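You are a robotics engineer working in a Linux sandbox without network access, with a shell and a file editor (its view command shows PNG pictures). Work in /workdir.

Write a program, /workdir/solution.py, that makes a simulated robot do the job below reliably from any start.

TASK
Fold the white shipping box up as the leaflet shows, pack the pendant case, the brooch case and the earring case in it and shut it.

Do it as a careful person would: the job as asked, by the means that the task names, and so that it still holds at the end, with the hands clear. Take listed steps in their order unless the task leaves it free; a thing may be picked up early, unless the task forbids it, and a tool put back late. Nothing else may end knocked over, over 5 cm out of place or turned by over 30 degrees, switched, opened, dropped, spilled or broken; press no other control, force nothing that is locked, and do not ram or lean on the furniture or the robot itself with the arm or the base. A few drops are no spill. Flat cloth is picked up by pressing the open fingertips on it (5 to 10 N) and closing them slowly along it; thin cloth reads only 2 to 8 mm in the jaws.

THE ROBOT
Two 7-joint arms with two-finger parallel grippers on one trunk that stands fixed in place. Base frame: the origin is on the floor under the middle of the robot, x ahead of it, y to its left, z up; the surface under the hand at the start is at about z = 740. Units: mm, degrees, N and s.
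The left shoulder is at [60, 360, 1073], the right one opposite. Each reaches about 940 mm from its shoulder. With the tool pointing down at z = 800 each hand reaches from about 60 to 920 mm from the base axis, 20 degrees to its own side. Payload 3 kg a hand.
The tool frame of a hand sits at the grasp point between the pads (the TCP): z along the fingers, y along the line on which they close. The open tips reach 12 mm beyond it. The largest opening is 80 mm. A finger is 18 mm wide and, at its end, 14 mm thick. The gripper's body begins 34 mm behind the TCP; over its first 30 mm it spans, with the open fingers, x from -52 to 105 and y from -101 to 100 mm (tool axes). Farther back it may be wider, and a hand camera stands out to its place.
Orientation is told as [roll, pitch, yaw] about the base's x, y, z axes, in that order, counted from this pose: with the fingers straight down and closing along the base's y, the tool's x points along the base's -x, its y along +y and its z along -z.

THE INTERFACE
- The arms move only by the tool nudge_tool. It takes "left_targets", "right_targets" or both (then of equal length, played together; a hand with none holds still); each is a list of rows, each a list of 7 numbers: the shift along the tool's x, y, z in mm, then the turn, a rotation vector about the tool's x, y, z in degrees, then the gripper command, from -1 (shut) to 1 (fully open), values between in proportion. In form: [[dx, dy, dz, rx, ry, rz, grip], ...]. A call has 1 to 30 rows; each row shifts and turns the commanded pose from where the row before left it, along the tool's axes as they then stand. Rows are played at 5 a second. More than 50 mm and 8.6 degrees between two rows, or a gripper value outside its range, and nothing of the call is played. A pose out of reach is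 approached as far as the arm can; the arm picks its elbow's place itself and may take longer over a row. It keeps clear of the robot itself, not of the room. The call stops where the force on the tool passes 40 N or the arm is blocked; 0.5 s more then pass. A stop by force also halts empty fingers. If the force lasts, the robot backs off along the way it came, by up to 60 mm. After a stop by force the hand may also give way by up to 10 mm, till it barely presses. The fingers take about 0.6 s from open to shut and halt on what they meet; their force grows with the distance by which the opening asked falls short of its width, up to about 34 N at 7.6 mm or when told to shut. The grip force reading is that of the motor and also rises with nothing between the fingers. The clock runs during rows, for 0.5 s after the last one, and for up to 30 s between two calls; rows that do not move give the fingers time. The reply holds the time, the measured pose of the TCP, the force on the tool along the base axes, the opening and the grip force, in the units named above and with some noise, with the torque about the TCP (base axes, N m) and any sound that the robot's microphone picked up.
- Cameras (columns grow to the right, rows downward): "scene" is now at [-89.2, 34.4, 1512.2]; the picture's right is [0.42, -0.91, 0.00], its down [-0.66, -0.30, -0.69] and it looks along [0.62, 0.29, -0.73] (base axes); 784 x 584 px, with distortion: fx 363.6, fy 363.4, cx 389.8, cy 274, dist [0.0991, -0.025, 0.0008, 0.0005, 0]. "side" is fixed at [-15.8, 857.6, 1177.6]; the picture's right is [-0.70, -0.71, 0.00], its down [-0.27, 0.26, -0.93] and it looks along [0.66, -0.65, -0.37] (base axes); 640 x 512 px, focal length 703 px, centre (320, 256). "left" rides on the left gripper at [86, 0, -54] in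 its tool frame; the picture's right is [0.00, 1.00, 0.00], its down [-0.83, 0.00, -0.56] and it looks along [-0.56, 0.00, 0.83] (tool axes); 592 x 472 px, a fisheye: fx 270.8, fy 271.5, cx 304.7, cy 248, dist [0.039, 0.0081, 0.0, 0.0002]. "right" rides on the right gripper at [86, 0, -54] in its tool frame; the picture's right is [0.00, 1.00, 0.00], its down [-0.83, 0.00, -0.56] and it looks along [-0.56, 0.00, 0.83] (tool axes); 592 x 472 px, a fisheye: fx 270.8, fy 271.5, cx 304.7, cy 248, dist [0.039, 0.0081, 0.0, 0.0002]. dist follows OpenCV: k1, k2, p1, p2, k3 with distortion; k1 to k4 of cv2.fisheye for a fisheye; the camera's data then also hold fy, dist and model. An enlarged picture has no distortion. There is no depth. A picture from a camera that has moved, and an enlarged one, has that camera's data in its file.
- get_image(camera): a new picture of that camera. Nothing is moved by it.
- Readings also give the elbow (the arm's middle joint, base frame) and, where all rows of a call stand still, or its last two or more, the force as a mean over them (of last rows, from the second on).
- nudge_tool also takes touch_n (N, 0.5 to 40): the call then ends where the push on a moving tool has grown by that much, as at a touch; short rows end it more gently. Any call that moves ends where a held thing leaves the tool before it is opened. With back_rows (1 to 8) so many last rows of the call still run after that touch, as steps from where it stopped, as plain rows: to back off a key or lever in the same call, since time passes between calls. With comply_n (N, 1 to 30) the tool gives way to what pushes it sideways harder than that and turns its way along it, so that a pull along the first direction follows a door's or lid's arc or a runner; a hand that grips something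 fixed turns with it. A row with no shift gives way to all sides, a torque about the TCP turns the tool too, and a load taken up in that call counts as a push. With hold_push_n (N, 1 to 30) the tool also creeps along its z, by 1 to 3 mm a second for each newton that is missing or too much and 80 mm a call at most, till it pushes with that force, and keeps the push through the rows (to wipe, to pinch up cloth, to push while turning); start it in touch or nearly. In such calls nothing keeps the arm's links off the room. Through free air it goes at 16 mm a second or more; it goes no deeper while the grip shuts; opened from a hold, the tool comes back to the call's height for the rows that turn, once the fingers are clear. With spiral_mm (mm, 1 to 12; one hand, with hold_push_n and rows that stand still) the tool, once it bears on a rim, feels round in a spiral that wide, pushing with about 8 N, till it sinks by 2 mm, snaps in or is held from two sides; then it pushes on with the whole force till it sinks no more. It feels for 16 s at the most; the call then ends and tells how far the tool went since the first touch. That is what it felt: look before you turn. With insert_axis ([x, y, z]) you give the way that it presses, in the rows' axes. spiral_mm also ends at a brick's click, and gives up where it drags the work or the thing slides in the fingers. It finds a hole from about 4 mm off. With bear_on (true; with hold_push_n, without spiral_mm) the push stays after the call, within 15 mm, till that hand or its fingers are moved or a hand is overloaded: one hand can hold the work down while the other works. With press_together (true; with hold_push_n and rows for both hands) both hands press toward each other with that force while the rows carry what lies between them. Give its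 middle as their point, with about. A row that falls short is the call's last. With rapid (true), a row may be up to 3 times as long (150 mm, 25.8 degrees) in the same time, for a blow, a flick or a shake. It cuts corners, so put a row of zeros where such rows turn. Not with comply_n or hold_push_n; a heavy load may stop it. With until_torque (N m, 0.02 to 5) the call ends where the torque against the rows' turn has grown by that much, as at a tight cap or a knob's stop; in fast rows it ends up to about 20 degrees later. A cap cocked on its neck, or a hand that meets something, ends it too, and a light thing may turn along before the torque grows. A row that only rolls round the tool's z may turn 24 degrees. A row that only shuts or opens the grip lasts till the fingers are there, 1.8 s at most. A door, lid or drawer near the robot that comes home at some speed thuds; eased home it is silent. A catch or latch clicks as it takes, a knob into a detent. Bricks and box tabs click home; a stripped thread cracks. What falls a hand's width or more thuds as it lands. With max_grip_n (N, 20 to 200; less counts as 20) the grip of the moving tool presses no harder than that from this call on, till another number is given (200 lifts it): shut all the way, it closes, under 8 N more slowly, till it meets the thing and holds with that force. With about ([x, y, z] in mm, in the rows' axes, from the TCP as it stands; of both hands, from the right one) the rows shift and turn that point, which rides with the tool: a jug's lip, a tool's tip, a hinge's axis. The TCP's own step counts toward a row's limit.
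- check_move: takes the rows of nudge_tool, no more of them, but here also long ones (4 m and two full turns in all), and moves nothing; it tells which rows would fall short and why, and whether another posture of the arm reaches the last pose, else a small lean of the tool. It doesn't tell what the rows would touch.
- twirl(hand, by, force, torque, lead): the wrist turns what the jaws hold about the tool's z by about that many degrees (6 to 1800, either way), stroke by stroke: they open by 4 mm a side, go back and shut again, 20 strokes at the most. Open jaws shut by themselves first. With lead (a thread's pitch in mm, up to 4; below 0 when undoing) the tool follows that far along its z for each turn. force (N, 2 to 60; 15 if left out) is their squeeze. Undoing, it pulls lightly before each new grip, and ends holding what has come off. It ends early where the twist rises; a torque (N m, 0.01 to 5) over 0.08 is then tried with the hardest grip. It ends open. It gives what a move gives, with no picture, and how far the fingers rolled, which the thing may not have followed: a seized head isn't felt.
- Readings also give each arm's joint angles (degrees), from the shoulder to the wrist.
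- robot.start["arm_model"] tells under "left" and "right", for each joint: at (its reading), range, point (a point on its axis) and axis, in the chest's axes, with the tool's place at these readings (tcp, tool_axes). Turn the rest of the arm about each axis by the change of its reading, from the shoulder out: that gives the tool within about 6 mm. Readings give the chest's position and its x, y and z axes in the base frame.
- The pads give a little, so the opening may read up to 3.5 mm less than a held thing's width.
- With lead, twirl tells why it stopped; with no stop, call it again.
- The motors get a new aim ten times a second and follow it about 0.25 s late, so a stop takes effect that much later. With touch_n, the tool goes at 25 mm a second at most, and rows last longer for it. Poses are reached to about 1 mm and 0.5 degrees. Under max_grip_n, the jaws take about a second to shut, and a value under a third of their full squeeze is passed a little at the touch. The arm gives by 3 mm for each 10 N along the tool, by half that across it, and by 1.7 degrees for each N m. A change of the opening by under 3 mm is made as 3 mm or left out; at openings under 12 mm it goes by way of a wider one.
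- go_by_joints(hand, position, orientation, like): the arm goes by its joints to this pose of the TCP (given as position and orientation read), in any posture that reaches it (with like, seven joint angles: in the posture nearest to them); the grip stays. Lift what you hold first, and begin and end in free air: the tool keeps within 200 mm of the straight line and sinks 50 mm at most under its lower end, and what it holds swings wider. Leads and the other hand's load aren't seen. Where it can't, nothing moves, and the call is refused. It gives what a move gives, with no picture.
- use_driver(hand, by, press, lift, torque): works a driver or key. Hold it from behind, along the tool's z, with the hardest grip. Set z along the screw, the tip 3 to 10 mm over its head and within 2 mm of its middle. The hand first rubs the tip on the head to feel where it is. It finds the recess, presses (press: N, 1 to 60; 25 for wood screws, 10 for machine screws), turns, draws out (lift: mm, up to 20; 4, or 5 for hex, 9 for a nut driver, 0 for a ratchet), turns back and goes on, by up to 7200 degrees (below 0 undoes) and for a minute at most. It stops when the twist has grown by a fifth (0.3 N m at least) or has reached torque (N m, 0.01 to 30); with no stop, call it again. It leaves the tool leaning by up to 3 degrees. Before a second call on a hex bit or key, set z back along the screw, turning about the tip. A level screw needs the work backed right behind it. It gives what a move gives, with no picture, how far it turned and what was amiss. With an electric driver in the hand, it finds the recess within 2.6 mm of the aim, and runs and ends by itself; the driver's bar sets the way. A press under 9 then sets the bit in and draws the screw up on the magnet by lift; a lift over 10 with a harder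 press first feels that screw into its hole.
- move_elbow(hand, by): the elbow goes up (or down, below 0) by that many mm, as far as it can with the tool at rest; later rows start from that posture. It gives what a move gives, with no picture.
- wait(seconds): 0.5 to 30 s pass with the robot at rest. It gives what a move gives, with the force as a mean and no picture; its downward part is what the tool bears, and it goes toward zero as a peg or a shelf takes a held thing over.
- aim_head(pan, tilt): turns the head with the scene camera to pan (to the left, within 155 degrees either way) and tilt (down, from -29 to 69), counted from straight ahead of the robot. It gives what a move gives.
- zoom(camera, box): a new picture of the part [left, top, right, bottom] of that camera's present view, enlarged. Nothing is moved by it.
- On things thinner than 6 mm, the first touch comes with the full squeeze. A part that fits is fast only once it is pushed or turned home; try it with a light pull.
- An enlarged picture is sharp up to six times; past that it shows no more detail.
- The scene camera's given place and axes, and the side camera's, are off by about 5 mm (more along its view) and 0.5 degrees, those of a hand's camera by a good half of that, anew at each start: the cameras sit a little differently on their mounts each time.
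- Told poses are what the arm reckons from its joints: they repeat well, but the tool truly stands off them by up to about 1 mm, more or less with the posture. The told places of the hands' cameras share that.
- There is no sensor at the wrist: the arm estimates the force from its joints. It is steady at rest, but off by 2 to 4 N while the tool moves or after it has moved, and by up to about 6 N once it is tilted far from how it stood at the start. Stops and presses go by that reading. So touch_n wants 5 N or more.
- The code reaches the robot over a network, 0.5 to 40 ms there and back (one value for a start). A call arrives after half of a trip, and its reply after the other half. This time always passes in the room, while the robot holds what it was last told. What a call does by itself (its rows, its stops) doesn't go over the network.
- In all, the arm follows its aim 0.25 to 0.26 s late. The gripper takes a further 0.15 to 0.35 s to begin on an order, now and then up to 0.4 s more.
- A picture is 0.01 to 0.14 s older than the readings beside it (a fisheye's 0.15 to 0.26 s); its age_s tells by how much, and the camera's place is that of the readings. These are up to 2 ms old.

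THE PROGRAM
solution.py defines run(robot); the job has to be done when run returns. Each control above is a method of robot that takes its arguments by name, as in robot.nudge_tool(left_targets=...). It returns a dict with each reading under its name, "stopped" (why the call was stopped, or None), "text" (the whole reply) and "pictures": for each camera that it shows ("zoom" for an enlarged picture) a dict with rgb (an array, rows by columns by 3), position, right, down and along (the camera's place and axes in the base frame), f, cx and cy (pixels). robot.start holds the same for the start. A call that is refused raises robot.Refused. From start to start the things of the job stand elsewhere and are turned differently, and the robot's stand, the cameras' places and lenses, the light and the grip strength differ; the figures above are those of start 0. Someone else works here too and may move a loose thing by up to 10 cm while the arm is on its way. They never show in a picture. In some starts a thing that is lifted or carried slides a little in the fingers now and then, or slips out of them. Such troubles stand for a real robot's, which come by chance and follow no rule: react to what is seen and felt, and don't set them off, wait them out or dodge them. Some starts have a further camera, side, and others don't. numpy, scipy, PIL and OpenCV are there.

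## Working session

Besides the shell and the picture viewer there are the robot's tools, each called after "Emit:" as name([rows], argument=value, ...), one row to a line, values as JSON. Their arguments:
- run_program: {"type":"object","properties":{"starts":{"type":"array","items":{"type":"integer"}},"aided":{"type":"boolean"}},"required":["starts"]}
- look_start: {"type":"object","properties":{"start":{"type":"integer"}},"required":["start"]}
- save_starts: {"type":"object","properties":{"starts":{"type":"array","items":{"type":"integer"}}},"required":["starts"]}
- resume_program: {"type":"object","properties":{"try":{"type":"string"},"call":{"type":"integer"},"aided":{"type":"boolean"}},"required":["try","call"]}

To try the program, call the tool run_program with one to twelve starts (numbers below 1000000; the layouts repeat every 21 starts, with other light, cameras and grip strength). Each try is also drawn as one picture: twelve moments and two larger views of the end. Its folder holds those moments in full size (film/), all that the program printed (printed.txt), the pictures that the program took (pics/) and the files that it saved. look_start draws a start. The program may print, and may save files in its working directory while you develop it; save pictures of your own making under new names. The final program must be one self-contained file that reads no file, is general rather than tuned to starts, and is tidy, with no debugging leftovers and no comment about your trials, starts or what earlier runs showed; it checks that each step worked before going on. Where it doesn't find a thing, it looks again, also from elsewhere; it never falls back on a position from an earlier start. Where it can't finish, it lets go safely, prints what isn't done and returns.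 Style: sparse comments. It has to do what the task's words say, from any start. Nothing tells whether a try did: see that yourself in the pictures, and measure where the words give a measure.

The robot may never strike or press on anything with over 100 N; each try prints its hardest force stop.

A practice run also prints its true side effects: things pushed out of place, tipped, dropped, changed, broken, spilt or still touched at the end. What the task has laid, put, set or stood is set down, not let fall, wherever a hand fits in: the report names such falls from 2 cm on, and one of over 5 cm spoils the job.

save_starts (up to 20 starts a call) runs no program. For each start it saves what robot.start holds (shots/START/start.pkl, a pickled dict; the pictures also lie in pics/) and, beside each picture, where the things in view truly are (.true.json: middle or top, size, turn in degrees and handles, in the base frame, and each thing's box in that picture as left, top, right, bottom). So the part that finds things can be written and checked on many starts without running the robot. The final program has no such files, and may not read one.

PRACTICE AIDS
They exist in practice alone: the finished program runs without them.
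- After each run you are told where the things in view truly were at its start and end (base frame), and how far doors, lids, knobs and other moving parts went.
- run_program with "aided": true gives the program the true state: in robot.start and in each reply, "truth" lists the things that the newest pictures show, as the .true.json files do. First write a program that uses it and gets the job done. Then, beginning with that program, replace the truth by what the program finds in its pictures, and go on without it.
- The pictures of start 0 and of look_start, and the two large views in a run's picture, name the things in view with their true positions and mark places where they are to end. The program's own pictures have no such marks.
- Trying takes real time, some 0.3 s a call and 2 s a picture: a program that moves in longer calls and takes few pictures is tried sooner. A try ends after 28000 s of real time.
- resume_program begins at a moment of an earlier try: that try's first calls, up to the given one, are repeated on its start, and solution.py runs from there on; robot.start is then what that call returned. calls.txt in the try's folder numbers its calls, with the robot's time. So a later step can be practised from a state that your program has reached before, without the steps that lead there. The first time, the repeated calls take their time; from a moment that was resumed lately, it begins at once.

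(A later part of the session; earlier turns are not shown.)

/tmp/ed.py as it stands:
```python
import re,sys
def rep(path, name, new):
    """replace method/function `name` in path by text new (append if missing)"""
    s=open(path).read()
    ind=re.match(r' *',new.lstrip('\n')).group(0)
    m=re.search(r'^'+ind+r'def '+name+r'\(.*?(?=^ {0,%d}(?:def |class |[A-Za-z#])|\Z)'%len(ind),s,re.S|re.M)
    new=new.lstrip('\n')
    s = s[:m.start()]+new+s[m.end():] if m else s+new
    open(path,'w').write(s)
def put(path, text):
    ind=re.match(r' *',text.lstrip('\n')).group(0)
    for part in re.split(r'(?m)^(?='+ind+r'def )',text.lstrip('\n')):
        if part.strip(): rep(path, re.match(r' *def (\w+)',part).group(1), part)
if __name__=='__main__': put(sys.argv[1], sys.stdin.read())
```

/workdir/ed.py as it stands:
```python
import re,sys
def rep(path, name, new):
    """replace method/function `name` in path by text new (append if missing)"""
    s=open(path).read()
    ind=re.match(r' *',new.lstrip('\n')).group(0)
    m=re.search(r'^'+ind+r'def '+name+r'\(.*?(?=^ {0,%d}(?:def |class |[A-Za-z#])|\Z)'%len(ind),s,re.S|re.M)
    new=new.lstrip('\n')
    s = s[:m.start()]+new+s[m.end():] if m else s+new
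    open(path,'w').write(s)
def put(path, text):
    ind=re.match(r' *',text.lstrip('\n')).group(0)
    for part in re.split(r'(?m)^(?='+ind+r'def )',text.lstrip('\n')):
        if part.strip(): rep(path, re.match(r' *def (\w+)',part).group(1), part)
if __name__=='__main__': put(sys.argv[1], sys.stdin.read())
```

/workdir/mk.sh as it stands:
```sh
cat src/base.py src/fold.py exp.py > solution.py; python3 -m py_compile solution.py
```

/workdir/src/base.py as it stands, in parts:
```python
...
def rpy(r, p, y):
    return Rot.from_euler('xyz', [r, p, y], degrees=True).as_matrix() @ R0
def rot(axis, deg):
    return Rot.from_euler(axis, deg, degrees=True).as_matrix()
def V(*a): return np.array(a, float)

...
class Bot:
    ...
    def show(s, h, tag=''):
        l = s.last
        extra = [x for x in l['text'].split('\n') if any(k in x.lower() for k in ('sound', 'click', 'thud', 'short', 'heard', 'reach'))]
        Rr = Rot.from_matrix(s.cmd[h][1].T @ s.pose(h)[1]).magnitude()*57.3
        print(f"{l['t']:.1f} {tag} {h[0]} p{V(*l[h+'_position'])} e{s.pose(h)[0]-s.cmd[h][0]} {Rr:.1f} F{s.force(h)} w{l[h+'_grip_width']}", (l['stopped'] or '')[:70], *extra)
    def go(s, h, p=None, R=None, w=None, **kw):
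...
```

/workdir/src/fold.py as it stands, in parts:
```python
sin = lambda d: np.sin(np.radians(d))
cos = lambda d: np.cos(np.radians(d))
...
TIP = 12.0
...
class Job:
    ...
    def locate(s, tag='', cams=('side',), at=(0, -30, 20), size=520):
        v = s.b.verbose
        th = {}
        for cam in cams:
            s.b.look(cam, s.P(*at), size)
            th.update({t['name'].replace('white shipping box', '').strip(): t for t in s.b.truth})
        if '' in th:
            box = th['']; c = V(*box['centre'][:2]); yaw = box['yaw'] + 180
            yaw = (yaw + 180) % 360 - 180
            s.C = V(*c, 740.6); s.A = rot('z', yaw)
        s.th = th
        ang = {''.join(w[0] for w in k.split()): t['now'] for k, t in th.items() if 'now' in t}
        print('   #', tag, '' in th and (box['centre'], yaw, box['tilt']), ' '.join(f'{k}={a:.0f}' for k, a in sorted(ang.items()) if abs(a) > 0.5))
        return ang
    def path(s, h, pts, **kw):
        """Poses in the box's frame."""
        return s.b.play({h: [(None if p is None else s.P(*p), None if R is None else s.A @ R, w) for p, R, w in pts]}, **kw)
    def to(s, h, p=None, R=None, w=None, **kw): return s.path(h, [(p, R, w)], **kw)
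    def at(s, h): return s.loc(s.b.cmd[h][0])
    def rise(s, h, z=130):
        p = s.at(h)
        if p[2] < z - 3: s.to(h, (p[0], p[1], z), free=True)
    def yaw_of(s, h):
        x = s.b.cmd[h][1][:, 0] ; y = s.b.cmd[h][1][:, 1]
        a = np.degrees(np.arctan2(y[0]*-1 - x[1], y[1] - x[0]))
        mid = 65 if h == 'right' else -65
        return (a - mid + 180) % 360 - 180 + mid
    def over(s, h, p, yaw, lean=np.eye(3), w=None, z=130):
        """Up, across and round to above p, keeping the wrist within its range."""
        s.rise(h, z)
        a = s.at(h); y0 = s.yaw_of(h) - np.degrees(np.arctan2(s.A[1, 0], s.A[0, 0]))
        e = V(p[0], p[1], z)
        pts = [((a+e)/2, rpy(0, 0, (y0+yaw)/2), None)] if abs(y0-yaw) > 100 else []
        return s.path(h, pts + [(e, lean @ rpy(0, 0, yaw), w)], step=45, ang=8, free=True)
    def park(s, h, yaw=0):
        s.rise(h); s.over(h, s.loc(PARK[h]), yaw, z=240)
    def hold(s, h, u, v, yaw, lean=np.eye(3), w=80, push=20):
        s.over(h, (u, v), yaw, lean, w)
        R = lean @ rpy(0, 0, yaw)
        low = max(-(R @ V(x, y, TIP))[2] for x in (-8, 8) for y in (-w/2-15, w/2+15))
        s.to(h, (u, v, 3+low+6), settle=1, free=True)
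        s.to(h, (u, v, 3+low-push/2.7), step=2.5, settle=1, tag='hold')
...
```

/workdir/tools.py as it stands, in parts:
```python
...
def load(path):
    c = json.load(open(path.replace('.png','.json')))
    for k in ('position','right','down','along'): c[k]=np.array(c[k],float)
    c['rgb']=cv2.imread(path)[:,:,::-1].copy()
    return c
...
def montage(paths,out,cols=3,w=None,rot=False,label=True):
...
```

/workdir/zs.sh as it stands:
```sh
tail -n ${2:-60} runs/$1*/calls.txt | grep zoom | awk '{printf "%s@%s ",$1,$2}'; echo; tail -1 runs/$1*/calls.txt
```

Emit:
resume_program(try="runs/024_start0", call=115)

```text
start 0: the program ran to its end; ended at 212 s after 13 calls; force stops 0; side effects: order box inner is still touched; picture: runs/025_start0/film.png
truly, at the start (base frame, mm): white shipping box middle [670.0, 120.0, 741.0], turned -180.0 degrees; pendant case middle [551.0, 537.0, 756.0], turned 163.0 degrees; white shipping box inside top [670.0, 118.0, 743.0], turned -180.0 degrees; brooch case middle [533.0, 454.0, 756.0], turned 168.0 degrees; earring case middle [516.0, 373.0, 756.0], turned 173.0 degrees; white shipping box right back ear middle [550.0, 25.0, 741.0], turned to 0.0 degrees (shut 90.0, open 0.0); white shipping box right lid wing middle [560.0, -69.0, 741.0], turned to 0.0 degrees (shut 90.0, open 0.0); order board middle [533.0, 454.0, 743.0], turned 168.0 degrees; white shipping box right side middle [549.0, 120.0, 741.0], turned to 0.0 degrees (shut 90.0, open 0.0); white shipping box back wall middle [670.0, 24.0, 741.0], turned to -0.0 degrees (shut 90.0, open 0.0); white shipping box lid middle [670.0, -66.0, 741.0], turned to 0.0 degrees (shut 90.0, open 0.0); white shipping box lid flap middle [670.0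, -152.0, 741.0], turned to 0.0 degrees (shut 90.0, open 0.0); white shipping box right front ear middle [549.0, 217.0, 741.0], turned to -0.0 degrees (shut 90.0, open 0.0); white shipping box left lid wing middle [780.0, -69.0, 741.0], turned to 0.0 degrees (shut 90.0, open 0.0); white shipping box left back ear middle [790.0, 25.0, 741.0], turned to 0.0 degrees (shut 90.0, open 0.0); white shipping box front wall middle [670.0, 216.0, 741.0], turned to -0.0 degrees (shut 90.0, open 0.0)
truly, at the end (base frame, mm): white shipping box middle [504.0, -6.0, 742.0], turned -175.0 degrees; pendant case middle [551.0, 537.0, 756.0], turned 163.0 degrees; white shipping box inside top [505.0, -8.0, 743.0], turned -175.0 degrees; brooch case middle [533.0, 454.0, 756.0], turned 168.0 degrees; earring case middle [516.0, 373.0, 756.0], turned 173.0 degrees; white shipping box inner wall middle [492.0, 143.0, 741.0], turned to 0.2 degrees (shut 90.0, open 0.0); white shipping box wall top middle [494.0, 117.0, 742.0], turned to -0.2 degrees (shut 90.0, open 0.0); white shipping box front wall middle [496.0, 89.0, 742.0], turned to 0.0 degrees (shut 90.0, open 0.0); white shipping box left front ear middle [599.0, 99.0, 765.0], turned to 0.0 degrees (shut 90.0, open 0.0); white shipping box right front ear middle [393.0, 82.0, 764.0], turned to 0.0 degrees (shut 90.0, open 0.0); white shipping box left side middle [607.0, 2.0, 765.0], turned to 75.3 degrees (shut 90.0, open 0.0); white shipping box right side middle [401.0, -15.0, 765.0], turned to 72.1 degrees (shut 90.0, open 0.0); white shipping box left back ear middle [587.0, -71.0, 772.0], turned to 84.3 degrees (shut 90.0, open 0.0); white shipping box right back ear middle [432.0, -84.0, 773.0], turned to 83.2 degrees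 (shut 90.0, open 0.0); white shipping box lid middle [520.0, -192.0, 741.0], turned to 0.0 degrees (shut 90.0, open 0.0); white shipping box back wall middle [512.0, -102.0, 742.0], turned to -0.0 degrees (shut 90.0, open 0.0)
truly, parts that move: white shipping box right back ear turns from 90 (shut) to 0 (open) degrees: 0 at the start, 0 to 140.9 on the way, 83.2 at the end; white shipping box right lid wing turns from 90 (shut) to 0 (open) degrees: 0 at the start, 0 to 0 on the way, 0 at the end; white shipping box right side turns from 90 (shut) to 0 (open) degrees: 0 at the start, 0 to 89.8 on the way, 72.1 at the end; white shipping box back wall turns from 90 (shut) to 0 (open) degrees: -0 at the start, -0.3 to -0 on the way, -0 at the end; white shipping box lid turns from 90 (shut) to 0 (open) degrees: 0 at the start, 0 to 0.1 on the way, 0 at the end; white shipping box lid flap turns from 90 (shut) to 0 (open) degrees: 0 at the start, 0 to 0 on the way, 0 at the end; white shipping box right front ear turns from 90 (shut) to 0 (open) degrees: -0 at the start, -0 to -0 on the way, 0 at the end; white shipping box left lid wing turns from 90 (shut) to 0 (open) degrees: 0 at the start, 0 to 0 on the way, 0 at the end
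2.08 times; it has an f, cx and cy of its own
211.9  r p[ 538.6 -150.9  980.6] e[0. 0. 0.] 0.0 F[-0.7  2.1 -0.2] w0.0 stopped in row 4 (right hand): the arm was blocked; the commanded pose
t: 211.9
left_position: [492.3, 141.3, 758.2]
left_orientation: [0.0, 35.3, 94.8]
left_contact_force: [-0.6, 1.7, 6.3]
left_wrist_torque: [-0.11, 0.24, 0.16]
left_grip_width: 80.0
left_grip_force: 0.2
left_joint angles: [-3.7, 31.5, 27.1, 134.5, 83.7, 18.5, 31.9]
left_elbow: [289.9, 337.0, 1304.0]
right_position: [538.6, -150.9, 980.6]
right_orientation: [-0.4, 0.0, 113.1]
right_contact_force: [-0.7, 2.1, -0.2]
right_wrist_torque: [-0.35, -0.03, -0.14]
right_grip_width: 0.0
right_grip_force: 26.7
right_joint angles: [-59.8, 26.5, 86.6, 128.7, -33.3, 54.2, -65.9]
right_elbow: [204.0, -443.9, 1354.2]
right joints allow a turn about the tool's z of: [200.0, -160.0]
the right forearm leant on something, up to 111 N
chest position: [0.0, 0.5, 1073.0]
chest axes: [[1.0, 0.0, 0.0], [0.0, 1.0, -0.0005], [0.0, 0.0005, 1.0]]
head pan, tilt: [0.0, 50.0]
stops so far: 1
stopped in row 4 (right hand): the arm was blocked; the commanded pose is now the measured one
```

```bash
cd /workdir; head -22 runs/025_start0/printed.txt | grep -E "right|left_el"; python3 -c "
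from tools import *
import glob
p=sorted(glob.glob('runs/025_start0/pics/*scene.png'))
f=sorted(glob.glob('runs/025_start0/film/*'))
montage(p[-5:]+f[-1:],'v/a.png',cols=3,w=520)
import pickle
s=pickle.load(open('shots/0/start.pkl','rb'))
print(s['arm_model']['right'])
"
```

```text
211.9  r p[ 538.6 -150.9  980.6] e[0. 0. 0.] 0.0 F[-0.7  2.1 -0.2] w0.0 stopped in row 4 (right hand): the arm was blocked; the commanded pose
left_elbow: [289.9, 337.0, 1304.0]
right_position: [538.6, -150.9, 980.6]
right_orientation: [-0.4, 0.0, 113.1]
right_contact_force: [-0.7, 2.1, -0.2]
right_wrist_torque: [-0.35, -0.03, -0.14]
right_grip_width: 0.0
right_grip_force: 26.7
right_joint angles: [-59.8, 26.5, 86.6, 128.7, -33.3, 54.2, -65.9]
right_elbow: [204.0, -443.9, 1354.2]
right joints allow a turn about the tool's z of: [200.0, -160.0]
the right forearm leant on something, up to 111 N
{'at': [31.01, 11.34, 5.35, 110.9, -1.25, 57.79, 36.88], 'range': [[-164.0, 164.0], [-99.0, 99.0], [-164.0, 164.0], [6.0, 174.0], [-164.0, 164.0], [-33.0, 179.0], [-209.0, 119.0]], 'point': [[60.0, -360.0, 0.0], [60.0, -360.0, 0.0], [113.3, -328.0, 309.8], [178.3, -279.9, 293.7], [474.4, -59.8, 158.9], [474.4, -59.8, 158.9], [544.8, -6.9, 52.0]], 'axis': [[0.0, 0.0, 1.0], [-0.5152, 0.8571, 0.0], [0.1686, 0.1013, 0.9805], [-0.5912, 0.8063, 0.0183], [0.6767, 0.5083, -0.5326], [-0.6007, 0.7995, -0.0002], [0.0004, 0.0001, -1.0]], 'slides': [False, False, False, False, False, False, False], 'tcp': [544.8, -6.9, -48.0], 'tool_axes': [[-1.0, -0.0007, -0.0004], [-0.0007, 1.0, 0.0001], [0.0004, 0.0001, -1.0]]}
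```

View /workdir/v/a.png

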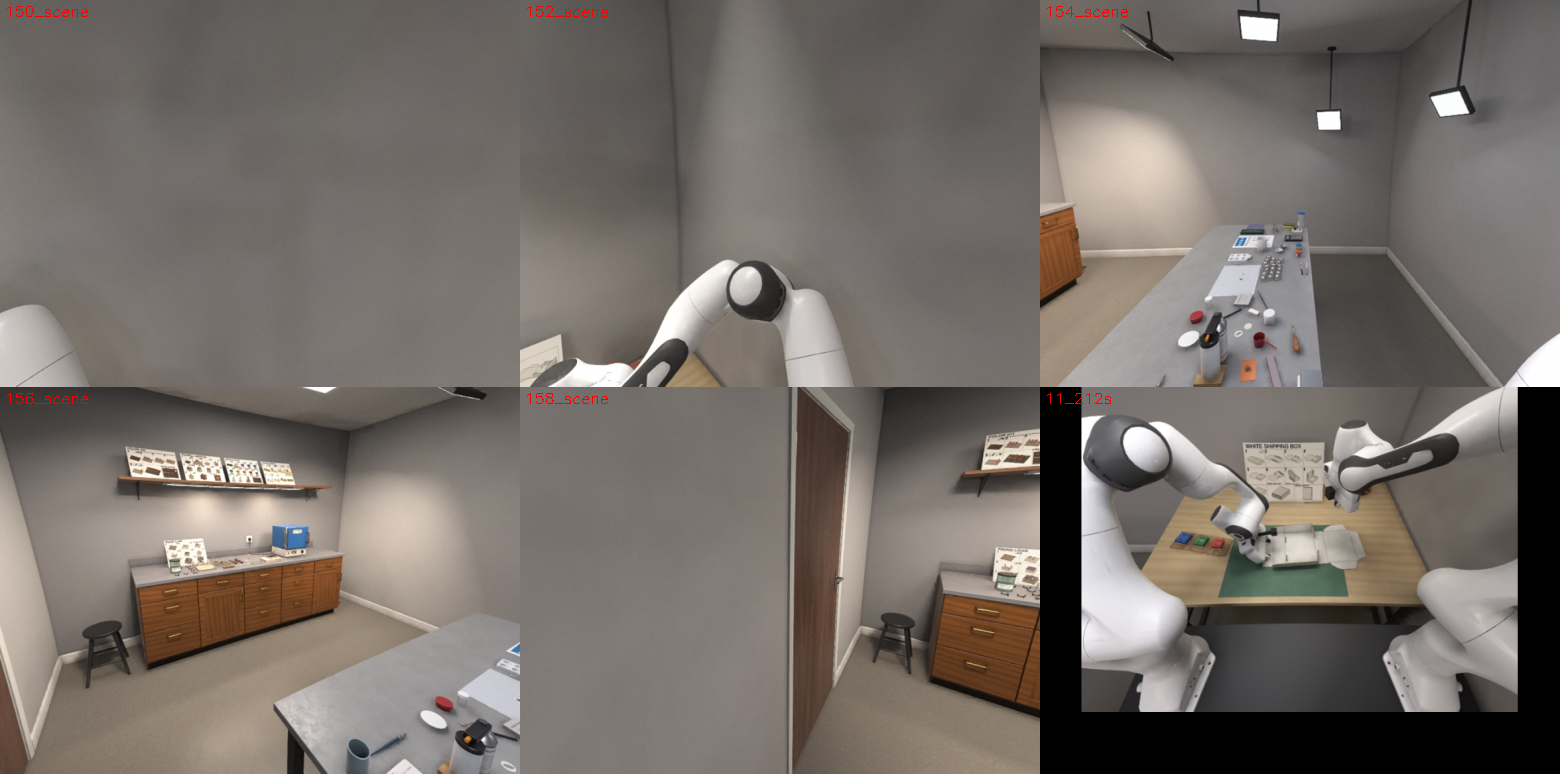

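```bash
cd /workdir
cat > exp.py <<'EOF'
def run(robot):
    j = Job(robot); b = j.b
    j.C = V(504, -7, 740.6)
    def el(tag, h='right'): print(f"{b.last['t']:.0f}", tag, V(*b.last[h+'_joint angles']).round(), V(*b.last[h+'_elbow']).round())
    el('start')
    j.over('right', (0,-100), 90); el('90')
    for p, y in (((110,-115),90), ((110,-115),135), ((110,-115),180), ((60,-80),135), ((55,-40),90), ((55,-40),45), ((-110,-115),0), ((-55,-40),140), ((0,-100),90)):
        j.over('right', p, y, z=100); el(f'{p} {y}')
        if b.last['right_elbow'][1] < -380:
            b.last = robot.move_elbow(hand='right', by=80); el('  up'); print(b.last['text'].split('\n')[-1])
    j.park('left')
    for p, y in (((110,-115),135), ((110,-115),180), ((60,-80),135), ((55,-40),90), ((55,-40),45), ((0,-100),90)):
        j.over('right', p, y, z=100); el(f'{p} {y}')
        if b.last['right_elbow'][1] < -380:
            b.last = robot.move_elbow(hand='right', by=80); el('  up')
EOF
sh mk.sh
```

```text
(no output)
```

Emit:
resume_program(try="runs/024_start0", call=104)

```text
start 0: the program ran to its end; ended at 203 s after 20 calls; force stops 0; side effects: none; picture: runs/026_start0/film.png
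truly, at the start (base frame, mm): white shipping box middle [670.0, 120.0, 741.0], turned -180.0 degrees; pendant case middle [551.0, 537.0, 756.0], turned 163.0 degrees; white shipping box inside top [670.0, 118.0, 743.0], turned -180.0 degrees; brooch case middle [533.0, 454.0, 756.0], turned 168.0 degrees; earring case middle [516.0, 373.0, 756.0], turned 173.0 degrees; white shipping box right back ear middle [550.0, 25.0, 741.0], turned to 0.0 degrees (shut 90.0, open 0.0); white shipping box right lid wing middle [560.0, -69.0, 741.0], turned to 0.0 degrees (shut 90.0, open 0.0); order board middle [533.0, 454.0, 743.0], turned 168.0 degrees; white shipping box right side middle [549.0, 120.0, 741.0], turned to 0.0 degrees (shut 90.0, open 0.0); white shipping box back wall middle [670.0, 24.0, 741.0], turned to -0.0 degrees (shut 90.0, open 0.0); white shipping box lid middle [670.0, -66.0, 741.0], turned to 0.0 degrees (shut 90.0, open 0.0); white shipping box lid flap middle [670.0, -152.0, 741.0], turned to 0.0 degrees (shut 90.0, open 0.0); white shipping box right front ear middle [549.0, 217.0, 741.0], turned to -0.0 degrees (shut 90.0, open 0.0); white shipping box left lid wing middle [780.0, -69.0, 741.0], turned to 0.0 degrees (shut 90.0, open 0.0); white shipping box left back ear middle [790.0, 25.0, 741.0], turned to 0.0 degrees (shut 90.0, open 0.0); white shipping box front wall middle [670.0, 216.0, 741.0], turned to -0.0 degrees (shut 90.0, open 0.0)
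truly, at the end (base frame, mm): white shipping box middle [504.0, -7.0, 742.0], turned -175.0 degrees; pendant case middle [551.0, 537.0, 756.0], turned 163.0 degrees; white shipping box inside top [504.0, -8.0, 743.0], turned -175.0 degrees; brooch case middle [533.0, 454.0, 756.0], turned 168.0 degrees; earring case middle [516.0, 373.0, 756.0], turned 173.0 degrees; white shipping box back wall middle [512.0, -102.0, 742.0], turned to -0.1 degrees (shut 90.0, open 0.0); white shipping box right back ear middle [432.0, -84.0, 773.0], turned to 83.2 degrees (shut 90.0, open 0.0); white shipping box lid middle [519.0, -192.0, 741.0], turned to 0.1 degrees (shut 90.0, open 0.0); white shipping box left back ear middle [613.0, -93.0, 765.0], turned to 0.0 degrees (shut 90.0, open 0.0); white shipping box right side middle [400.0, -15.0, 765.0], turned to 72.1 degrees (shut 90.0, open 0.0); white shipping box left side middle [605.0, 2.0, 765.0], turned to 77.3 degrees (shut 90.0, open 0.0); white shipping box right lid wing middle [410.0, -204.0, 742.0], turned to 0.0 degrees (shut 90.0, open 0.0); white shipping box left lid wing middle [629.0, -186.0, 742.0], turned to 0.0 degrees (shut 90.0, open 0.0); white shipping box lid flap middle [526.0, -278.0, 742.0], turned to 0.0 degrees (shut 90.0, open 0.0); white shipping box front wall middle [496.0, 89.0, 742.0], turned to 0.0 degrees (shut 90.0, open 0.0); white shipping box right front ear middle [393.0, 82.0, 764.0], turned to 0.0 degrees (shut 90.0, open 0.0)
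truly, parts that move: white shipping box right back ear turns from 90 (shut) to 0 (open) degrees: 0 at the start, 0 to 140.9 on the way, 83.2 at the end; white shipping box right lid wing turns from 90 (shut) to 0 (open) degrees: 0 at the start, 0 to 0 on the way, 0 at the end; white shipping box right side turns from 90 (shut) to 0 (open) degrees: 0 at the start, 0 to 89.8 on the way, 72.1 at the end; white shipping box back wall turns from 90 (shut) to 0 (open) degrees: -0 at the start, -0.3 to -0 on the way, -0.1 at the end; white shipping box lid turns from 90 (shut) to 0 (open) degrees: 0 at the start, 0 to 0.1 on the way, 0.1 at the end; white shipping box lid flap turns from 90 (shut) to 0 (open) degrees: 0 at the start, 0 to 0 on the way, 0 at the end; white shipping box right front ear turns from 90 (shut) to 0 (open) degrees: -0 at the start, -0 to -0 on the way, 0 at the end; white shipping box left lid wing turns from 90 (shut) to 0 (open) degrees: 0 at the start, 0 to 0 on the way, 0 at the end
166 start [-36.  19.  65. 143. -32.  33. -15.] [ 213. -378. 1361.]
167 90 [-32.  28.  60. 133. -40.  40. -33.] [ 254. -398. 1333.]
168 (110, -115) 90 [-24.  42.  49. 113. -45.  47. -38.] [ 317. -405. 1270.]
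169   up [  2.  31.  22. 115. -18.  37. -55.] [ 287. -323. 1305.]
head pan, tilt: [0.1, 50.0]
171 (110, -115) 135 [ -6.  33.  30. 115. -26.  38. -95.] [ 294. -345. 1300.]
173 (110, -115) 180 [ -14.   36.   38.  114.  -33.   41. -135.] [ 304. -367. 1290.]
175 (60, -80) 135 [ -4.  29.  32. 121. -26.  36. -89.] [ 278. -331. 1314.]
176 (55, -40) 90 [  9.  29.  23. 118. -19.  36. -45.] [ 273. -294. 1311.]
178 (55, -40) 45 [ 17.  28.  15. 119. -12.  35.  -5.] [ 262. -276. 1316.]
180 (-110, -115) 0 [ 23.   6.  11. 154.  -3.  20.  37.] [ 156. -301. 1379.]
184 (-55, -40) 140 [  7.  19.  30. 137. -20.  28. -87.] [ 223. -298. 1349.]
186 (0, -100) 90 [  9.  18.  20. 135. -12.  28. -52.] [ 228. -306. 1348.]
194 (110, -115) 135 [ -1.  31.  24. 115. -21.  38. -98.] [ 289. -329. 1303.]
196 (110, -115) 180 [  -9.   34.   33.  114.  -28.   40. -138.] [ 298. -351. 1296.]
198 (60, -80) 135 [  2.  28.  26. 122. -21.  35. -92.] [ 271. -317. 1318.]
200 (55, -40) 90 [ 14.  28.  18. 118. -15.  36. -48.] [ 267. -283. 1314.]
201 (55, -40) 45 [ 22.  27.  10. 118.  -8.  35.  -7.] [ 256. -266. 1316.]
203 (0, -100) 90 [  9.  18.  19. 135. -13.  28. -52.] [ 227. -305. 1348.]
```

```bash
cd /workdir; python3 ed.py src/fold.py <<'EOF'
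    def over(s, h, p, yaw, lean=np.eye(3), w=None, z=130):
        """Up, across and round to above p, keeping the wrist within its range."""
        s.rise(h, min(z, 130)); s.tuck(h)
        a = s.at(h); y0 = s.yaw_of(h) - np.degrees(np.arctan2(s.A[1, 0], s.A[0, 0]))
        e = V(p[0], p[1], z)
        if abs(y0-yaw) > 100:
            s.to(h, (a+e)/2, rpy(0, 0, (y0+yaw)/2), step=45, ang=8); s.tuck(h)
        s.path(h, [(e, lean @ rpy(0, 0, yaw), w)], step=45, ang=8, free=True)
        s.tuck(h)
    def tuck(s, h):
        side = 1 if h == 'left' else -1
        if side*s.b.last[h+'_elbow'][1] > 350:
            e = s.b.last[h+'_elbow']
            s.b.last = s.r.move_elbow(hand=h, by=120)
            print('   elbow', h, e, s.b.last[h+'_elbow'])
    def chain(s, a, b, r, off=1.5):
        """Point on the inner wall's outer face, r from its hinge, with the front wall at a and the two top creases at b together."""
        d = lambda t: V(0, cos(t), sin(t))
        return V(0, 72, 1.5) + 48*d(a) + 6*d(a+b/2) + r*d(a+b) + off*d(a+b-90)
    def roll_front(s, h='left'):
        def by_corner(p, back, w, tilt=0):
            R = rot('x', -tilt) @ rpy(0, 0, 0)
            return (V(*p) - R @ V(0, -w/2 - 13.5*back, TIP), R, w)
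        s.over(h, (0, 195), 0, w=0)
        s.path(h, [by_corner((0, 177, 6), 1, 0)], settle=1, free=True)
        s.path(h, [by_corner((0, 177, 0), 1, 0), by_corner((0, 171, 0), 1, 0)], step=1.5, settle=1, tag='down')
        s.path(h, [by_corner(s.chain(0.3*t, 0.7*t, 47) - V(0, 3, 0), 1, 0) for t in np.arange(3, 50, 4)], step=6, settle=5, tag='rise')
        s.locate('risen')
        s.path(h, [by_corner((0, 180, 44), 1, 0), by_corner((0, 180, 5), 1, 44)], step=10, settle=1, free=True)
        s.locate('rest')
        pts = [by_corner(s.chain(a, b, 47) - V(0, 2, 12), 1, 44) for a, b in ((5, 15), (12, 22), (20, 30), (30, 38), (42, 44))]
        s.path(h, pts, step=5, tag='up'); s.locate('up')
        pts = [by_corner(s.chain(a, b, 35), 1, 44) for a, b in ((55, 48), (70, 50), (82, 52), (88, 58))]
        s.path(h, pts, step=6, tag='wall'); s.locate('wall')
        pts = [by_corner(s.chain(89, b, 37), 1, 44, t) for b, t in ((66, 3), (74, 6), (82, 9))] + [by_corner(s.chain(89, 90, 24), 0, 44, 10)]
        s.path(h, pts, step=5, tag='top'); s.locate('top', ('side', 'scene'), (0, 60, 30), 260)
        for b, r, w, t in ((105, 25, 40, 10), (120, 27, 35, 8), (135, 30, 29, 4), (150, 32, 23, 0), (165, 32, 15, 0), (180, 32, 7, 0)):
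            s.path(h, [by_corner(s.chain(90, b, r), 0, w, t)], step=3, settle=1, tag=f'b{b}')
            s.locate('', at=(0, 60, 30), size=260)
            if s.b.last['stopped']: break
        s.to(h, w=30, settle=3); s.rise(h)
        s.locate('free', ('side', 'scene'), (0, 60, 30), 260)
EOF
python3 - <<'EOF'
s=open('src/base.py').read()
s=s.replace("'heard', 'reach'))]","'heard', 'reach', 'leant'))]").replace("(l['stopped'] or '')[:70]","(l['stopped'] or '')[:90]")
open('src/base.py','w').write(s)
EOF
cat > exp.py <<'EOF'
def run(robot):
    j = Job(robot); b = j.b
    j.C = V(505, -5, 740.6); j.locate('start')
    j.hold('right', 0, -98, 90, rot('x', 20), push=26)
    j.roll_front()
    j.rise('right')
EOF
sh mk.sh
```

```text
(no output)
```

Emit:
resume_program(try="runs/024_start0", call=149, aided=true)

```text
start 0: the program ran to its end; ended at 313 s after 41 calls; force stops 1, the hardest at 47 N; side effects: none; picture: runs/027_start0/film.png
truly, at the start (base frame, mm): white shipping box middle [670.0, 120.0, 741.0], turned -180.0 degrees; pendant case middle [551.0, 537.0, 756.0], turned 163.0 degrees; white shipping box inside top [670.0, 118.0, 743.0], turned -180.0 degrees; brooch case middle [533.0, 454.0, 756.0], turned 168.0 degrees; earring case middle [516.0, 373.0, 756.0], turned 173.0 degrees; white shipping box right back ear middle [550.0, 25.0, 741.0], turned to 0.0 degrees (shut 90.0, open 0.0); white shipping box right lid wing middle [560.0, -69.0, 741.0], turned to 0.0 degrees (shut 90.0, open 0.0); order board middle [533.0, 454.0, 743.0], turned 168.0 degrees; white shipping box right side middle [549.0, 120.0, 741.0], turned to 0.0 degrees (shut 90.0, open 0.0); white shipping box back wall middle [670.0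, 24.0, 741.0], turned to -0.0 degrees (shut 90.0, open 0.0); white shipping box lid middle [670.0, -66.0, 741.0], turned to 0.0 degrees (shut 90.0, open 0.0); white shipping box lid flap middle [670.0, -152.0, 741.0], turned to 0.0 degrees (shut 90.0, open 0.0); white shipping box right front ear middle [549.0, 217.0, 741.0], turned to -0.0 degrees (shut 90.0, open 0.0); white shipping box left lid wing middle [780.0, -69.0, 741.0], turned to 0.0 degrees (shut 90.0, open 0.0); white shipping box left back ear middle [790.0, 25.0, 741.0], turned to 0.0 degrees (shut 90.0, open 0.0); white shipping box front wall middle [670.0, 216.0, 741.0], turned to -0.0 degrees (shut 90.0, open 0.0)
truly, at the end (base frame, mm): white shipping box middle [506.0, -6.0, 742.0], turned -175.0 degrees; pendant case middle [551.0, 537.0, 756.0], turned 163.0 degrees; white shipping box inside top [506.0, -7.0, 743.0], turned -175.0 degrees; brooch case middle [533.0, 454.0, 756.0], turned 168.0 degrees; earring case middle [516.0, 373.0, 756.0], turned 173.0 degrees; white shipping box left front ear middle [577.0, 72.0, 774.0], turned to 83.5 degrees (shut 90.0, open 0.0); white shipping box right front ear middle [423.0, 60.0, 774.0], turned to 82.3 degrees (shut 90.0, open 0.0); white shipping box right back ear middle [433.0, -83.0, 773.0], turned to 83.1 degrees (shut 90.0, open 0.0); white shipping box left back ear middle [591.0, -70.0, 773.0], turned to 84.1 degrees (shut 90.0, open 0.0); white shipping box back wall middle [514.0, -101.0, 742.0], turned to -0.0 degrees (shut 90.0, open 0.0); white shipping box front wall middle [498.0, 90.0, 743.0], turned to 3.0 degrees (shut 90.0, open 0.0); white shipping box wall top middle [496.0, 117.0, 745.0], turned to 15.0 degrees (shut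 90.0, open 0.0); white shipping box inner wall middle [494.0, 142.0, 753.0], turned to -1.4 degrees (shut 90.0, open 0.0); white shipping box lid middle [521.0, -191.0, 742.0], turned to 0.1 degrees (shut 90.0, open 0.0); white shipping box left side middle [610.0, 3.0, 764.0], turned to 70.8 degrees (shut 90.0, open 0.0); white shipping box right side middle [402.0, -14.0, 764.0], turned to 69.7 degrees (shut 90.0, open 0.0)
truly, parts that move: white shipping box right back ear turns from 90 (shut) to 0 (open) degrees: 0 at the start, 0 to 83.2 on the way, 83.1 at the end; white shipping box right lid wing turns from 90 (shut) to 0 (open) degrees: 0 at the start, 0 to 0.1 on the way, 0.1 at the end; white shipping box right side turns from 90 (shut) to 0 (open) degrees: 0 at the start, 0 to 92.1 on the way, 69.7 at the end; white shipping box back wall turns from 90 (shut) to 0 (open) degrees: -0 at the start, -0 to 0.2 on the way, -0 at the end; white shipping box lid turns from 90 (shut) to 0 (open) degrees: 0 at the start, 0 to 0.1 on the way, 0.1 at the end; white shipping box lid flap turns from 90 (shut) to 0 (open) degrees: 0 at the start, 0 to 0 on the way, 0 at the end; white shipping box right front ear turns from 90 (shut) to 0 (open) degrees: -0 at the start, -0 to 140 on the way, 82.3 at the end; white shipping box left lid wing turns from 90 (shut) to 0 (open) degrees: 0 at the start, 0 to 0 on the way, 0 at the end
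   # start ([505.0, -5.0, 742.0], 5.0, 0) lbe=84 lfe=84 ls=71 rbe=83 rfe=82
   elbow right [240.2, -433.1, 1336.0] [215.9, -367.9, 1359.9]
   elbow right [244.1, -392.8, 1341.0] [219.0, -334.0, 1357.0]
274.5 hold r p[ 513.1 -102.7  757.5] e[-0.4 -0.1  9.5] 0.1 F[-7.4 -1.  25.4] w80.0 
   elbow left [282.9, 393.1, 1308.9] [254.0, 332.1, 1333.9]
284.0 down l p[488.8 179.8 752.5] e[-0.1  1.  -0.1] 0.2 F[ 0.   1.7 -1.3] w0.0 
288.0 rise l p[490.8 163.7 802.6] e[0.4 1.9 0.4] 0.4 F[0.4 8.2 1.3] w0.0 
   # risen ([506.0, -5.0, 741.0], 5.0, 0) fw=17 iw=13 lbe=84 lfe=84 ls=71 rbe=83 rfe=82 rs=70 wt=14
   # rest ([506.0, -5.0, 741.0], 5.0, 0) fw=3 iw=1 lbe=84 ls=71 rbe=83 rs=70 wt=1
295.3 up l p[493.3 142.7 826.1] e[ 0.2 -0.3 -0.3] 0.2 F[0.9 1.9 0.4] w44.0 
   # up ([506.0, -6.0, 741.0], 5.0, 0) fw=3 iw=-1 lbe=84 lfe=84 ls=71 rbe=83 rfe=82 rs=70 wt=15
298.8 wall l p[499.2  72.2 828. ] e[ 0.   0.3 -0.2] 0.2 F[1.7 0.7 2.2] w44.0 
   # wall ([506.0, -6.0, 741.0], 5.0, 0) fw=3 iw=-1 lbe=84 lfe=84 ls=71 rbe=83 rfe=82 rs=70 wt=15
300.8 top l p[500.5  61.8 804.2] e[ 0.5 -0.3 -0.1] 0.3 F[1.3 0.4 0.3] w44.0 
   # top ([506.0, -6.0, 741.0], 5.0, 0) fw=3 iw=-1 lbe=84 lfe=84 ls=71 rbe=83 rfe=82 rs=70 wt=15
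302.2 b105 l p[500.5  58.3 796.7] e[ 0.1  0.1 -0.4] 0.2 F[ 0.9  0.7 -0.4] w41.0 
   #  ([506.0, -6.0, 741.0], 5.0, 0) fw=3 iw=-1 lbe=84 lfe=84 ls=71 rbe=83 rfe=82 rs=70 wt=15
303.5 b120 l p[501.   54.8 790.4] e[ 0.4 -0.6  0. ] 0.2 F[1.  0.1 0.3] w35.0 
   #  ([506.0, -6.0, 741.0], 5.0, 0) fw=3 iw=-1 lbe=84 lfe=84 ls=71 rbe=83 rfe=82 rs=70 wt=15
304.9 b135 l p[500.8  53.3 783.3] e[0.  0.  0.1] 0.2 F[1.4 1.  1.6] w29.1 
   #  ([506.0, -6.0, 741.0], 5.0, 0) fw=3 iw=-1 lbe=84 lfe=84 ls=71 rbe=83 rfe=82 rs=70 wt=15
306.2 b150 l p[500.5  54.2 776.6] e[-0.2  0.  -0.1] 0.2 F[ 2.3  1.2 -0.6] w23.1 
   #  ([506.0, -6.0, 741.0], 5.0, 0) fw=3 iw=-1 lbe=84 lfe=84 ls=71 rbe=83 rfe=82 rs=70 wt=15
307.4 b165 l p[500.3  57.2 771.8] e[-0.1 -0.4 -0.6] 0.2 F[ 0.3 -2.   0.1] w15.1 
   #  ([506.0, -6.0, 741.0], 5.0, 0) fw=3 iw=-1 lbe=84 lfe=84 ls=71 rbe=83 rfe=82 rs=70 wt=15
308.5 b180 l p[500.   61.7 770.4] e[-0.  -0.   0.3] 0.2 F[ 0.5 -0.4  0.1] w6.0 
   #  ([506.0, -6.0, 741.0], 5.0, 0) fw=3 iw=-1 lbe=84 lfe=84 ls=71 rbe=83 rfe=82 rs=70 wt=15
   # free ([506.0, -6.0, 741.0], 5.0, 0) fw=3 iw=-1 lbe=84 lfe=84 ls=71 rbe=83 rfe=82 rs=70 wt=15
```

```bash
cd /workdir; sh zs.sh 027; grep -n "" runs/027_start0/calls.txt | sed -n 150,166p | cut -d: -f2 | tr '\n' ';'; python3 - <<'EOF'
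s=open('src/fold.py').read()
s=s.replace("s.chain(0.3*t, 0.7*t, 47) - V(0, 3, 0), 1, 0) for t in np.arange(3, 50, 4)], step=6, settle=5","s.chain(0.4*t, 0.6*t, 47) - V(0, 3, 0.03*t), 1, 0) for t in np.arange(3, 80, 4)], step=7, settle=8")
s=s.replace("[by_corner((0, 180, 44), 1, 0), by_corner((0, 180, 5), 1, 44)]","[by_corner((0, 180, 74), 1, 0), by_corner((0, 180, 12), 1, 44)]")
s=s.replace("((5, 15), (12, 22), (20, 30), (30, 38), (42, 44))","((10, 12), (15, 20), (22, 28), (31, 37), (42, 44))")
s=s.replace("""        print('   #', tag, '' in th and (box['centre'], yaw, box['tilt']), ' '.join(f'{k}={a:.0f}' for k, a in sorted(ang.items()) if abs(a) > 0.5))
""","""        s.shown = getattr(s, 'shown', {})
        new = {k: a for k, a in sorted(ang.items()) if abs(a - s.shown.get(k, 0)) > 0.9}
        s.shown.update(new)
        print('   #', tag, '' in th and (*box['centre'], yaw, box['tilt']), ' '.join(f'{k}={a:.0f}' for k, a in new.items()))
""")
open('src/fold.py','w').write(s)
EOF
cat > exp.py <<'EOF'
def run(robot):
    j = Job(robot); b = j.b
    j.C = V(505, -5, 740.6); j.locate('start')
    j.roll_front()
    j.rise('right')
EOF
sh mk.sh
```

```text
134@236.2 138@244.6 141@252.2 145@265.2 147@266.8 149@266.8 151@266.9 163@288.0 165@290.3 167@295.3 169@298.8 171@300.8 173@300.8 175@302.2 177@303.5 179@304.9 181@306.2 183@307.4 185@308.5 188@311.6 189@311.6 
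190 313.2 s nudge_tool
150 266.9 s get_image;151 266.9 s zoom;152 268.1 s move_elbow;153 269.5 s nudge_tool;154 270.8 s move_elbow;155 272.3 s nudge_tool;156 274.5 s nudge_tool;157 275.7 s move_elbow;158 277.9 s nudge_tool;159 280.0 s nudge_tool;160 281.5 s nudge_tool;161 284.0 s nudge_tool;162 288.0 s nudge_tool;163 288.0 s zoom;164 290.3 s nudge_tool;165 290.3 s zoom;166 295.3 s nudge_tool;
```

Emit:
resume_program(try="runs/027_start0", call=159, aided=true)

```text
start 0: the program ran to its end; ended at 317 s after 34 calls; force stops 0; side effects: none; picture: runs/028_start0/film.png
truly, at the start (base frame, mm): white shipping box middle [670.0, 120.0, 741.0], turned -180.0 degrees; pendant case middle [551.0, 537.0, 756.0], turned 163.0 degrees; white shipping box inside top [670.0, 118.0, 743.0], turned -180.0 degrees; brooch case middle [533.0, 454.0, 756.0], turned 168.0 degrees; earring case middle [516.0, 373.0, 756.0], turned 173.0 degrees; white shipping box right back ear middle [550.0, 25.0, 741.0], turned to 0.0 degrees (shut 90.0, open 0.0); white shipping box right lid wing middle [560.0, -69.0, 741.0], turned to 0.0 degrees (shut 90.0, open 0.0); order board middle [533.0, 454.0, 743.0], turned 168.0 degrees; white shipping box right side middle [549.0, 120.0, 741.0], turned to 0.0 degrees (shut 90.0, open 0.0); white shipping box back wall middle [670.0, 24.0, 741.0], turned to -0.0 degrees (shut 90.0, open 0.0); white shipping box lid middle [670.0, -66.0, 741.0], turned to 0.0 degrees (shut 90.0, open 0.0); white shipping box lid flap middle [670.0, -152.0, 741.0], turned to 0.0 degrees (shut 90.0, open 0.0); white shipping box right front ear middle [549.0, 217.0, 741.0], turned to -0.0 degrees (shut 90.0, open 0.0); white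 shipping box left lid wing middle [780.0, -69.0, 741.0], turned to 0.0 degrees (shut 90.0, open 0.0); white shipping box left back ear middle [790.0, 25.0, 741.0], turned to 0.0 degrees (shut 90.0, open 0.0); white shipping box front wall middle [670.0, 216.0, 741.0], turned to -0.0 degrees (shut 90.0, open 0.0)
truly, at the end (base frame, mm): white shipping box middle [506.0, -5.0, 742.0], turned -175.0 degrees; pendant case middle [551.0, 537.0, 756.0], turned 163.0 degrees; white shipping box inside top [506.0, -7.0, 743.0], turned -175.0 degrees; brooch case middle [533.0, 454.0, 756.0], turned 168.0 degrees; earring case middle [516.0, 373.0, 756.0], turned 173.0 degrees; white shipping box back wall middle [514.0, -101.0, 742.0], turned to -0.0 degrees (shut 90.0, open 0.0); white shipping box right back ear middle [432.0, -83.0, 773.0], turned to 83.2 degrees (shut 90.0, open 0.0); white shipping box left back ear middle [590.0, -69.0, 773.0], turned to 84.2 degrees (shut 90.0, open 0.0); white shipping box left front ear middle [577.0, 72.0, 774.0], turned to 83.6 degrees (shut 90.0, open 0.0); white shipping box right front ear middle [422.0, 60.0, 774.0], turned to 82.4 degrees (shut 90.0, open 0.0); white shipping box front wall middle [498.0, 90.0, 744.0], turned to 6.4 degrees (shut 90.0, open 0.0); white shipping box wall top middle [496.0, 117.0, 748.0], turned to 19.1 degrees (shut 90.0, open 0.0); white shipping box inner wall middle [494.0, 141.0, 760.0], turned to -1.1 degrees (shut 90.0, open 0.0); white shipping box lid middle [521.0, -191.0, 742.0], turned to 0.0 degrees (shut 90.0, open 0.0); white shipping box left side middle [610.0, 3.0, 764.0], turned to 70.8 degrees (shut 90.0, open 0.0); white shipping box right side middle [401.0, -14.0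, 764.0], turned to 69.7 degrees (shut 90.0, open 0.0)
truly, parts that move: white shipping box right back ear turns from 90 (shut) to 0 (open) degrees: 0 at the start, 0 to 83.2 on the way, 83.2 at the end; white shipping box right lid wing turns from 90 (shut) to 0 (open) degrees: 0 at the start, 0 to 0.1 on the way, 0.1 at the end; white shipping box right side turns from 90 (shut) to 0 (open) degrees: 0 at the start, 0 to 69.7 on the way, 69.7 at the end; white shipping box back wall turns from 90 (shut) to 0 (open) degrees: -0 at the start, -0 to -0 on the way, -0 at the end; white shipping box lid turns from 90 (shut) to 0 (open) degrees: 0 at the start, 0 to 0.1 on the way, 0 at the end; white shipping box lid flap turns from 90 (shut) to 0 (open) degrees: 0 at the start, 0 to 0 on the way, 0 at the end; white shipping box right front ear turns from 90 (shut) to 0 (open) degrees: -0 at the start, -0 to 82.4 on the way, 82.4 at the end; white shipping box left lid wing turns from 90 (shut) to 0 (open) degrees: 0 at the start, 0 to 0 on the way, 0 at the end
   # start (505.0, -5.0, 741.0, 5.0, 0) lbe=84 ls=71 rbe=83 rs=70
284.8 down l p[487.8 179.5 752.4] e[-1.1  0.7 -0.2] 0.6 F[2.9 3.4 0.4] w0.0 
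291.0 rise l p[492.7 131.6 827.7] e[-0.3 -0.1  0. ] 0.3 F[ 1.2  1.1 -0.9] w0.0 
   # risen (506.0, -5.0, 741.0, 5.0, 0) fw=4 iw=-1 lfe=84 rfe=82 wt=9
   # rest (506.0, -5.0, 741.0, 5.0, 0) 
299.1 up l p[491.9 142.4 826.3] e[-1.2 -0.6 -0.1] 0.3 F[-0.1 -1.4  0.2] w44.0 
   # up (506.0, -5.0, 741.0, 5.0, 0) fw=6 wt=19
302.6 wall l p[498.9  72.5 828. ] e[-0.3 -0.5 -0.3] 0.3 F[1.7 2.7 1.8] w44.0 
   # wall (506.0, -5.0, 741.0, 5.0, 0) 
304.6 top l p[499.8  63.  804.7] e[-0.2 -0.2  0.3] 0.4 F[1.3 1.6 1.7] w44.0 
   # top (506.0, -5.0, 741.0, 5.0, 0) 
306.0 b105 l p[499.5  59.1 796.7] e[-0.9 -0.2 -0.3] 0.5 F[1.4 0.7 0.1] w41.0 
   #  (506.0, -5.0, 741.0, 5.0, 0) 
307.4 b120 l p[500.1  56.4 790.3] e[-0.5 -0.1 -0. ] 0.1 F[ 0.  -1.5 -0.4] w35.0 
   #  (506.0, -5.0, 741.0, 5.0, 0) 
308.7 b135 l p[500.3  54.1 783.2] e[-0.5 -0.1 -0. ] 0.1 F[1.5 0.7 0.4] w29.0 
   #  (506.0, -5.0, 741.0, 5.0, 0) 
310.1 b150 l p[499.9  55.4 777. ] e[-0.8  0.2  0.3] 0.2 F[ 1.  -0.4  1.9] w23.0 
   #  (506.0, -5.0, 741.0, 5.0, 0) 
311.2 b165 l p[499.6  57.9 772. ] e[-0.8 -0.7 -0.4] 0.1 F[ 2.2 -1.8  2.2] w15.0 
   #  (506.0, -5.0, 741.0, 5.0, 0) 
312.3 b180 l p[499.1  62.3 769.4] e[-1.  -0.5 -0.7] 0.2 F[ 1.  -1.3 -0.2] w8.0 
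   #  (506.0, -5.0, 741.0, 5.0, 0) 
   # free (506.0, -5.0, 741.0, 5.0, 0)
```

```bash
cd /workdir; python3 ed.py src/fold.py <<'EOF'
    def roll_front(s, h='left'):
        def by_corner(p, back, w, tilt=0):
            R = rot('x', -tilt) @ rpy(0, 0, 0)
            return (V(*p) - R @ V(0, -w/2 - 13.5*back, TIP), R, w)
        def edge(t, under, w=0): return by_corner(np.maximum(s.chain(0.4*t, 0.6*t, 47) - V(0, 3, under), (-1, 0, 0)), 1, w)
        s.over(h, (0, 195), 0, w=0)
        s.path(h, [by_corner((0, 177, 6), 1, 0)], settle=1, free=True)
        s.path(h, [by_corner((0, 177, 0), 1, 0), by_corner((0, 171, 0), 1, 0)], step=1.5, settle=1, tag='down')
        s.path(h, [edge(t, 0.5) for t in np.arange(3, 40, 3)], step=7, settle=10, tag='one')
        s.locate('one')
        s.path(h, [by_corner((0, 178, 44), 1, 0), by_corner((0, 178, 4), 1, 0)], step=10, settle=1, free=True)
        s.locate('rest')
        s.path(h, [by_corner((0, 177, 0.5), 1, 0), by_corner((0, 170, 0.5), 1, 0)], step=1.5)
        s.path(h, [edge(t, 5) for t in np.arange(8, 82, 4)], step=7, settle=10, tag='two')
        s.locate('two')
        s.path(h, [by_corner((0, 180, 70), 1, 0), by_corner((0, 180, 8), 1, 44)], step=10, settle=1, free=True)
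        s.locate('rest')
        s.path(h, [edge(t, 13, 44) for t in np.arange(20, 90, 6)], step=6, tag='up'); s.locate('up')
        pts = [by_corner(s.chain(a, b, 35), 1, 44) for a, b in ((50, 50), (66, 52), (80, 54), (88, 58))]
        s.path(h, pts, step=6, tag='wall'); s.locate('wall')
        pts = [by_corner(s.chain(89, b, 37), 1, 44, t) for b, t in ((66, 3), (74, 6), (82, 9))] + [by_corner(s.chain(89, 90, 24), 0, 44, 10)]
        s.path(h, pts, step=5, tag='top'); s.locate('top', ('side', 'scene'), (0, 60, 30), 260)
        for b, r, w, t in ((105, 25, 40, 10), (120, 27, 35, 8), (135, 30, 29, 4), (150, 32, 23, 0), (165, 32, 15, 0), (180, 32, 7, 0)):
            s.path(h, [by_corner(s.chain(90, b, r), 0, w, t)], step=3, settle=1, tag=f'b{b}')
            s.locate('', at=(0, 60, 30), size=260)
            if s.b.last['stopped']: break
        s.to(h, w=30, settle=3); s.rise(h)
        s.locate('free', ('side', 'scene'), (0, 60, 30), 260)
EOF
sh mk.sh
```

```text
(no output)
```

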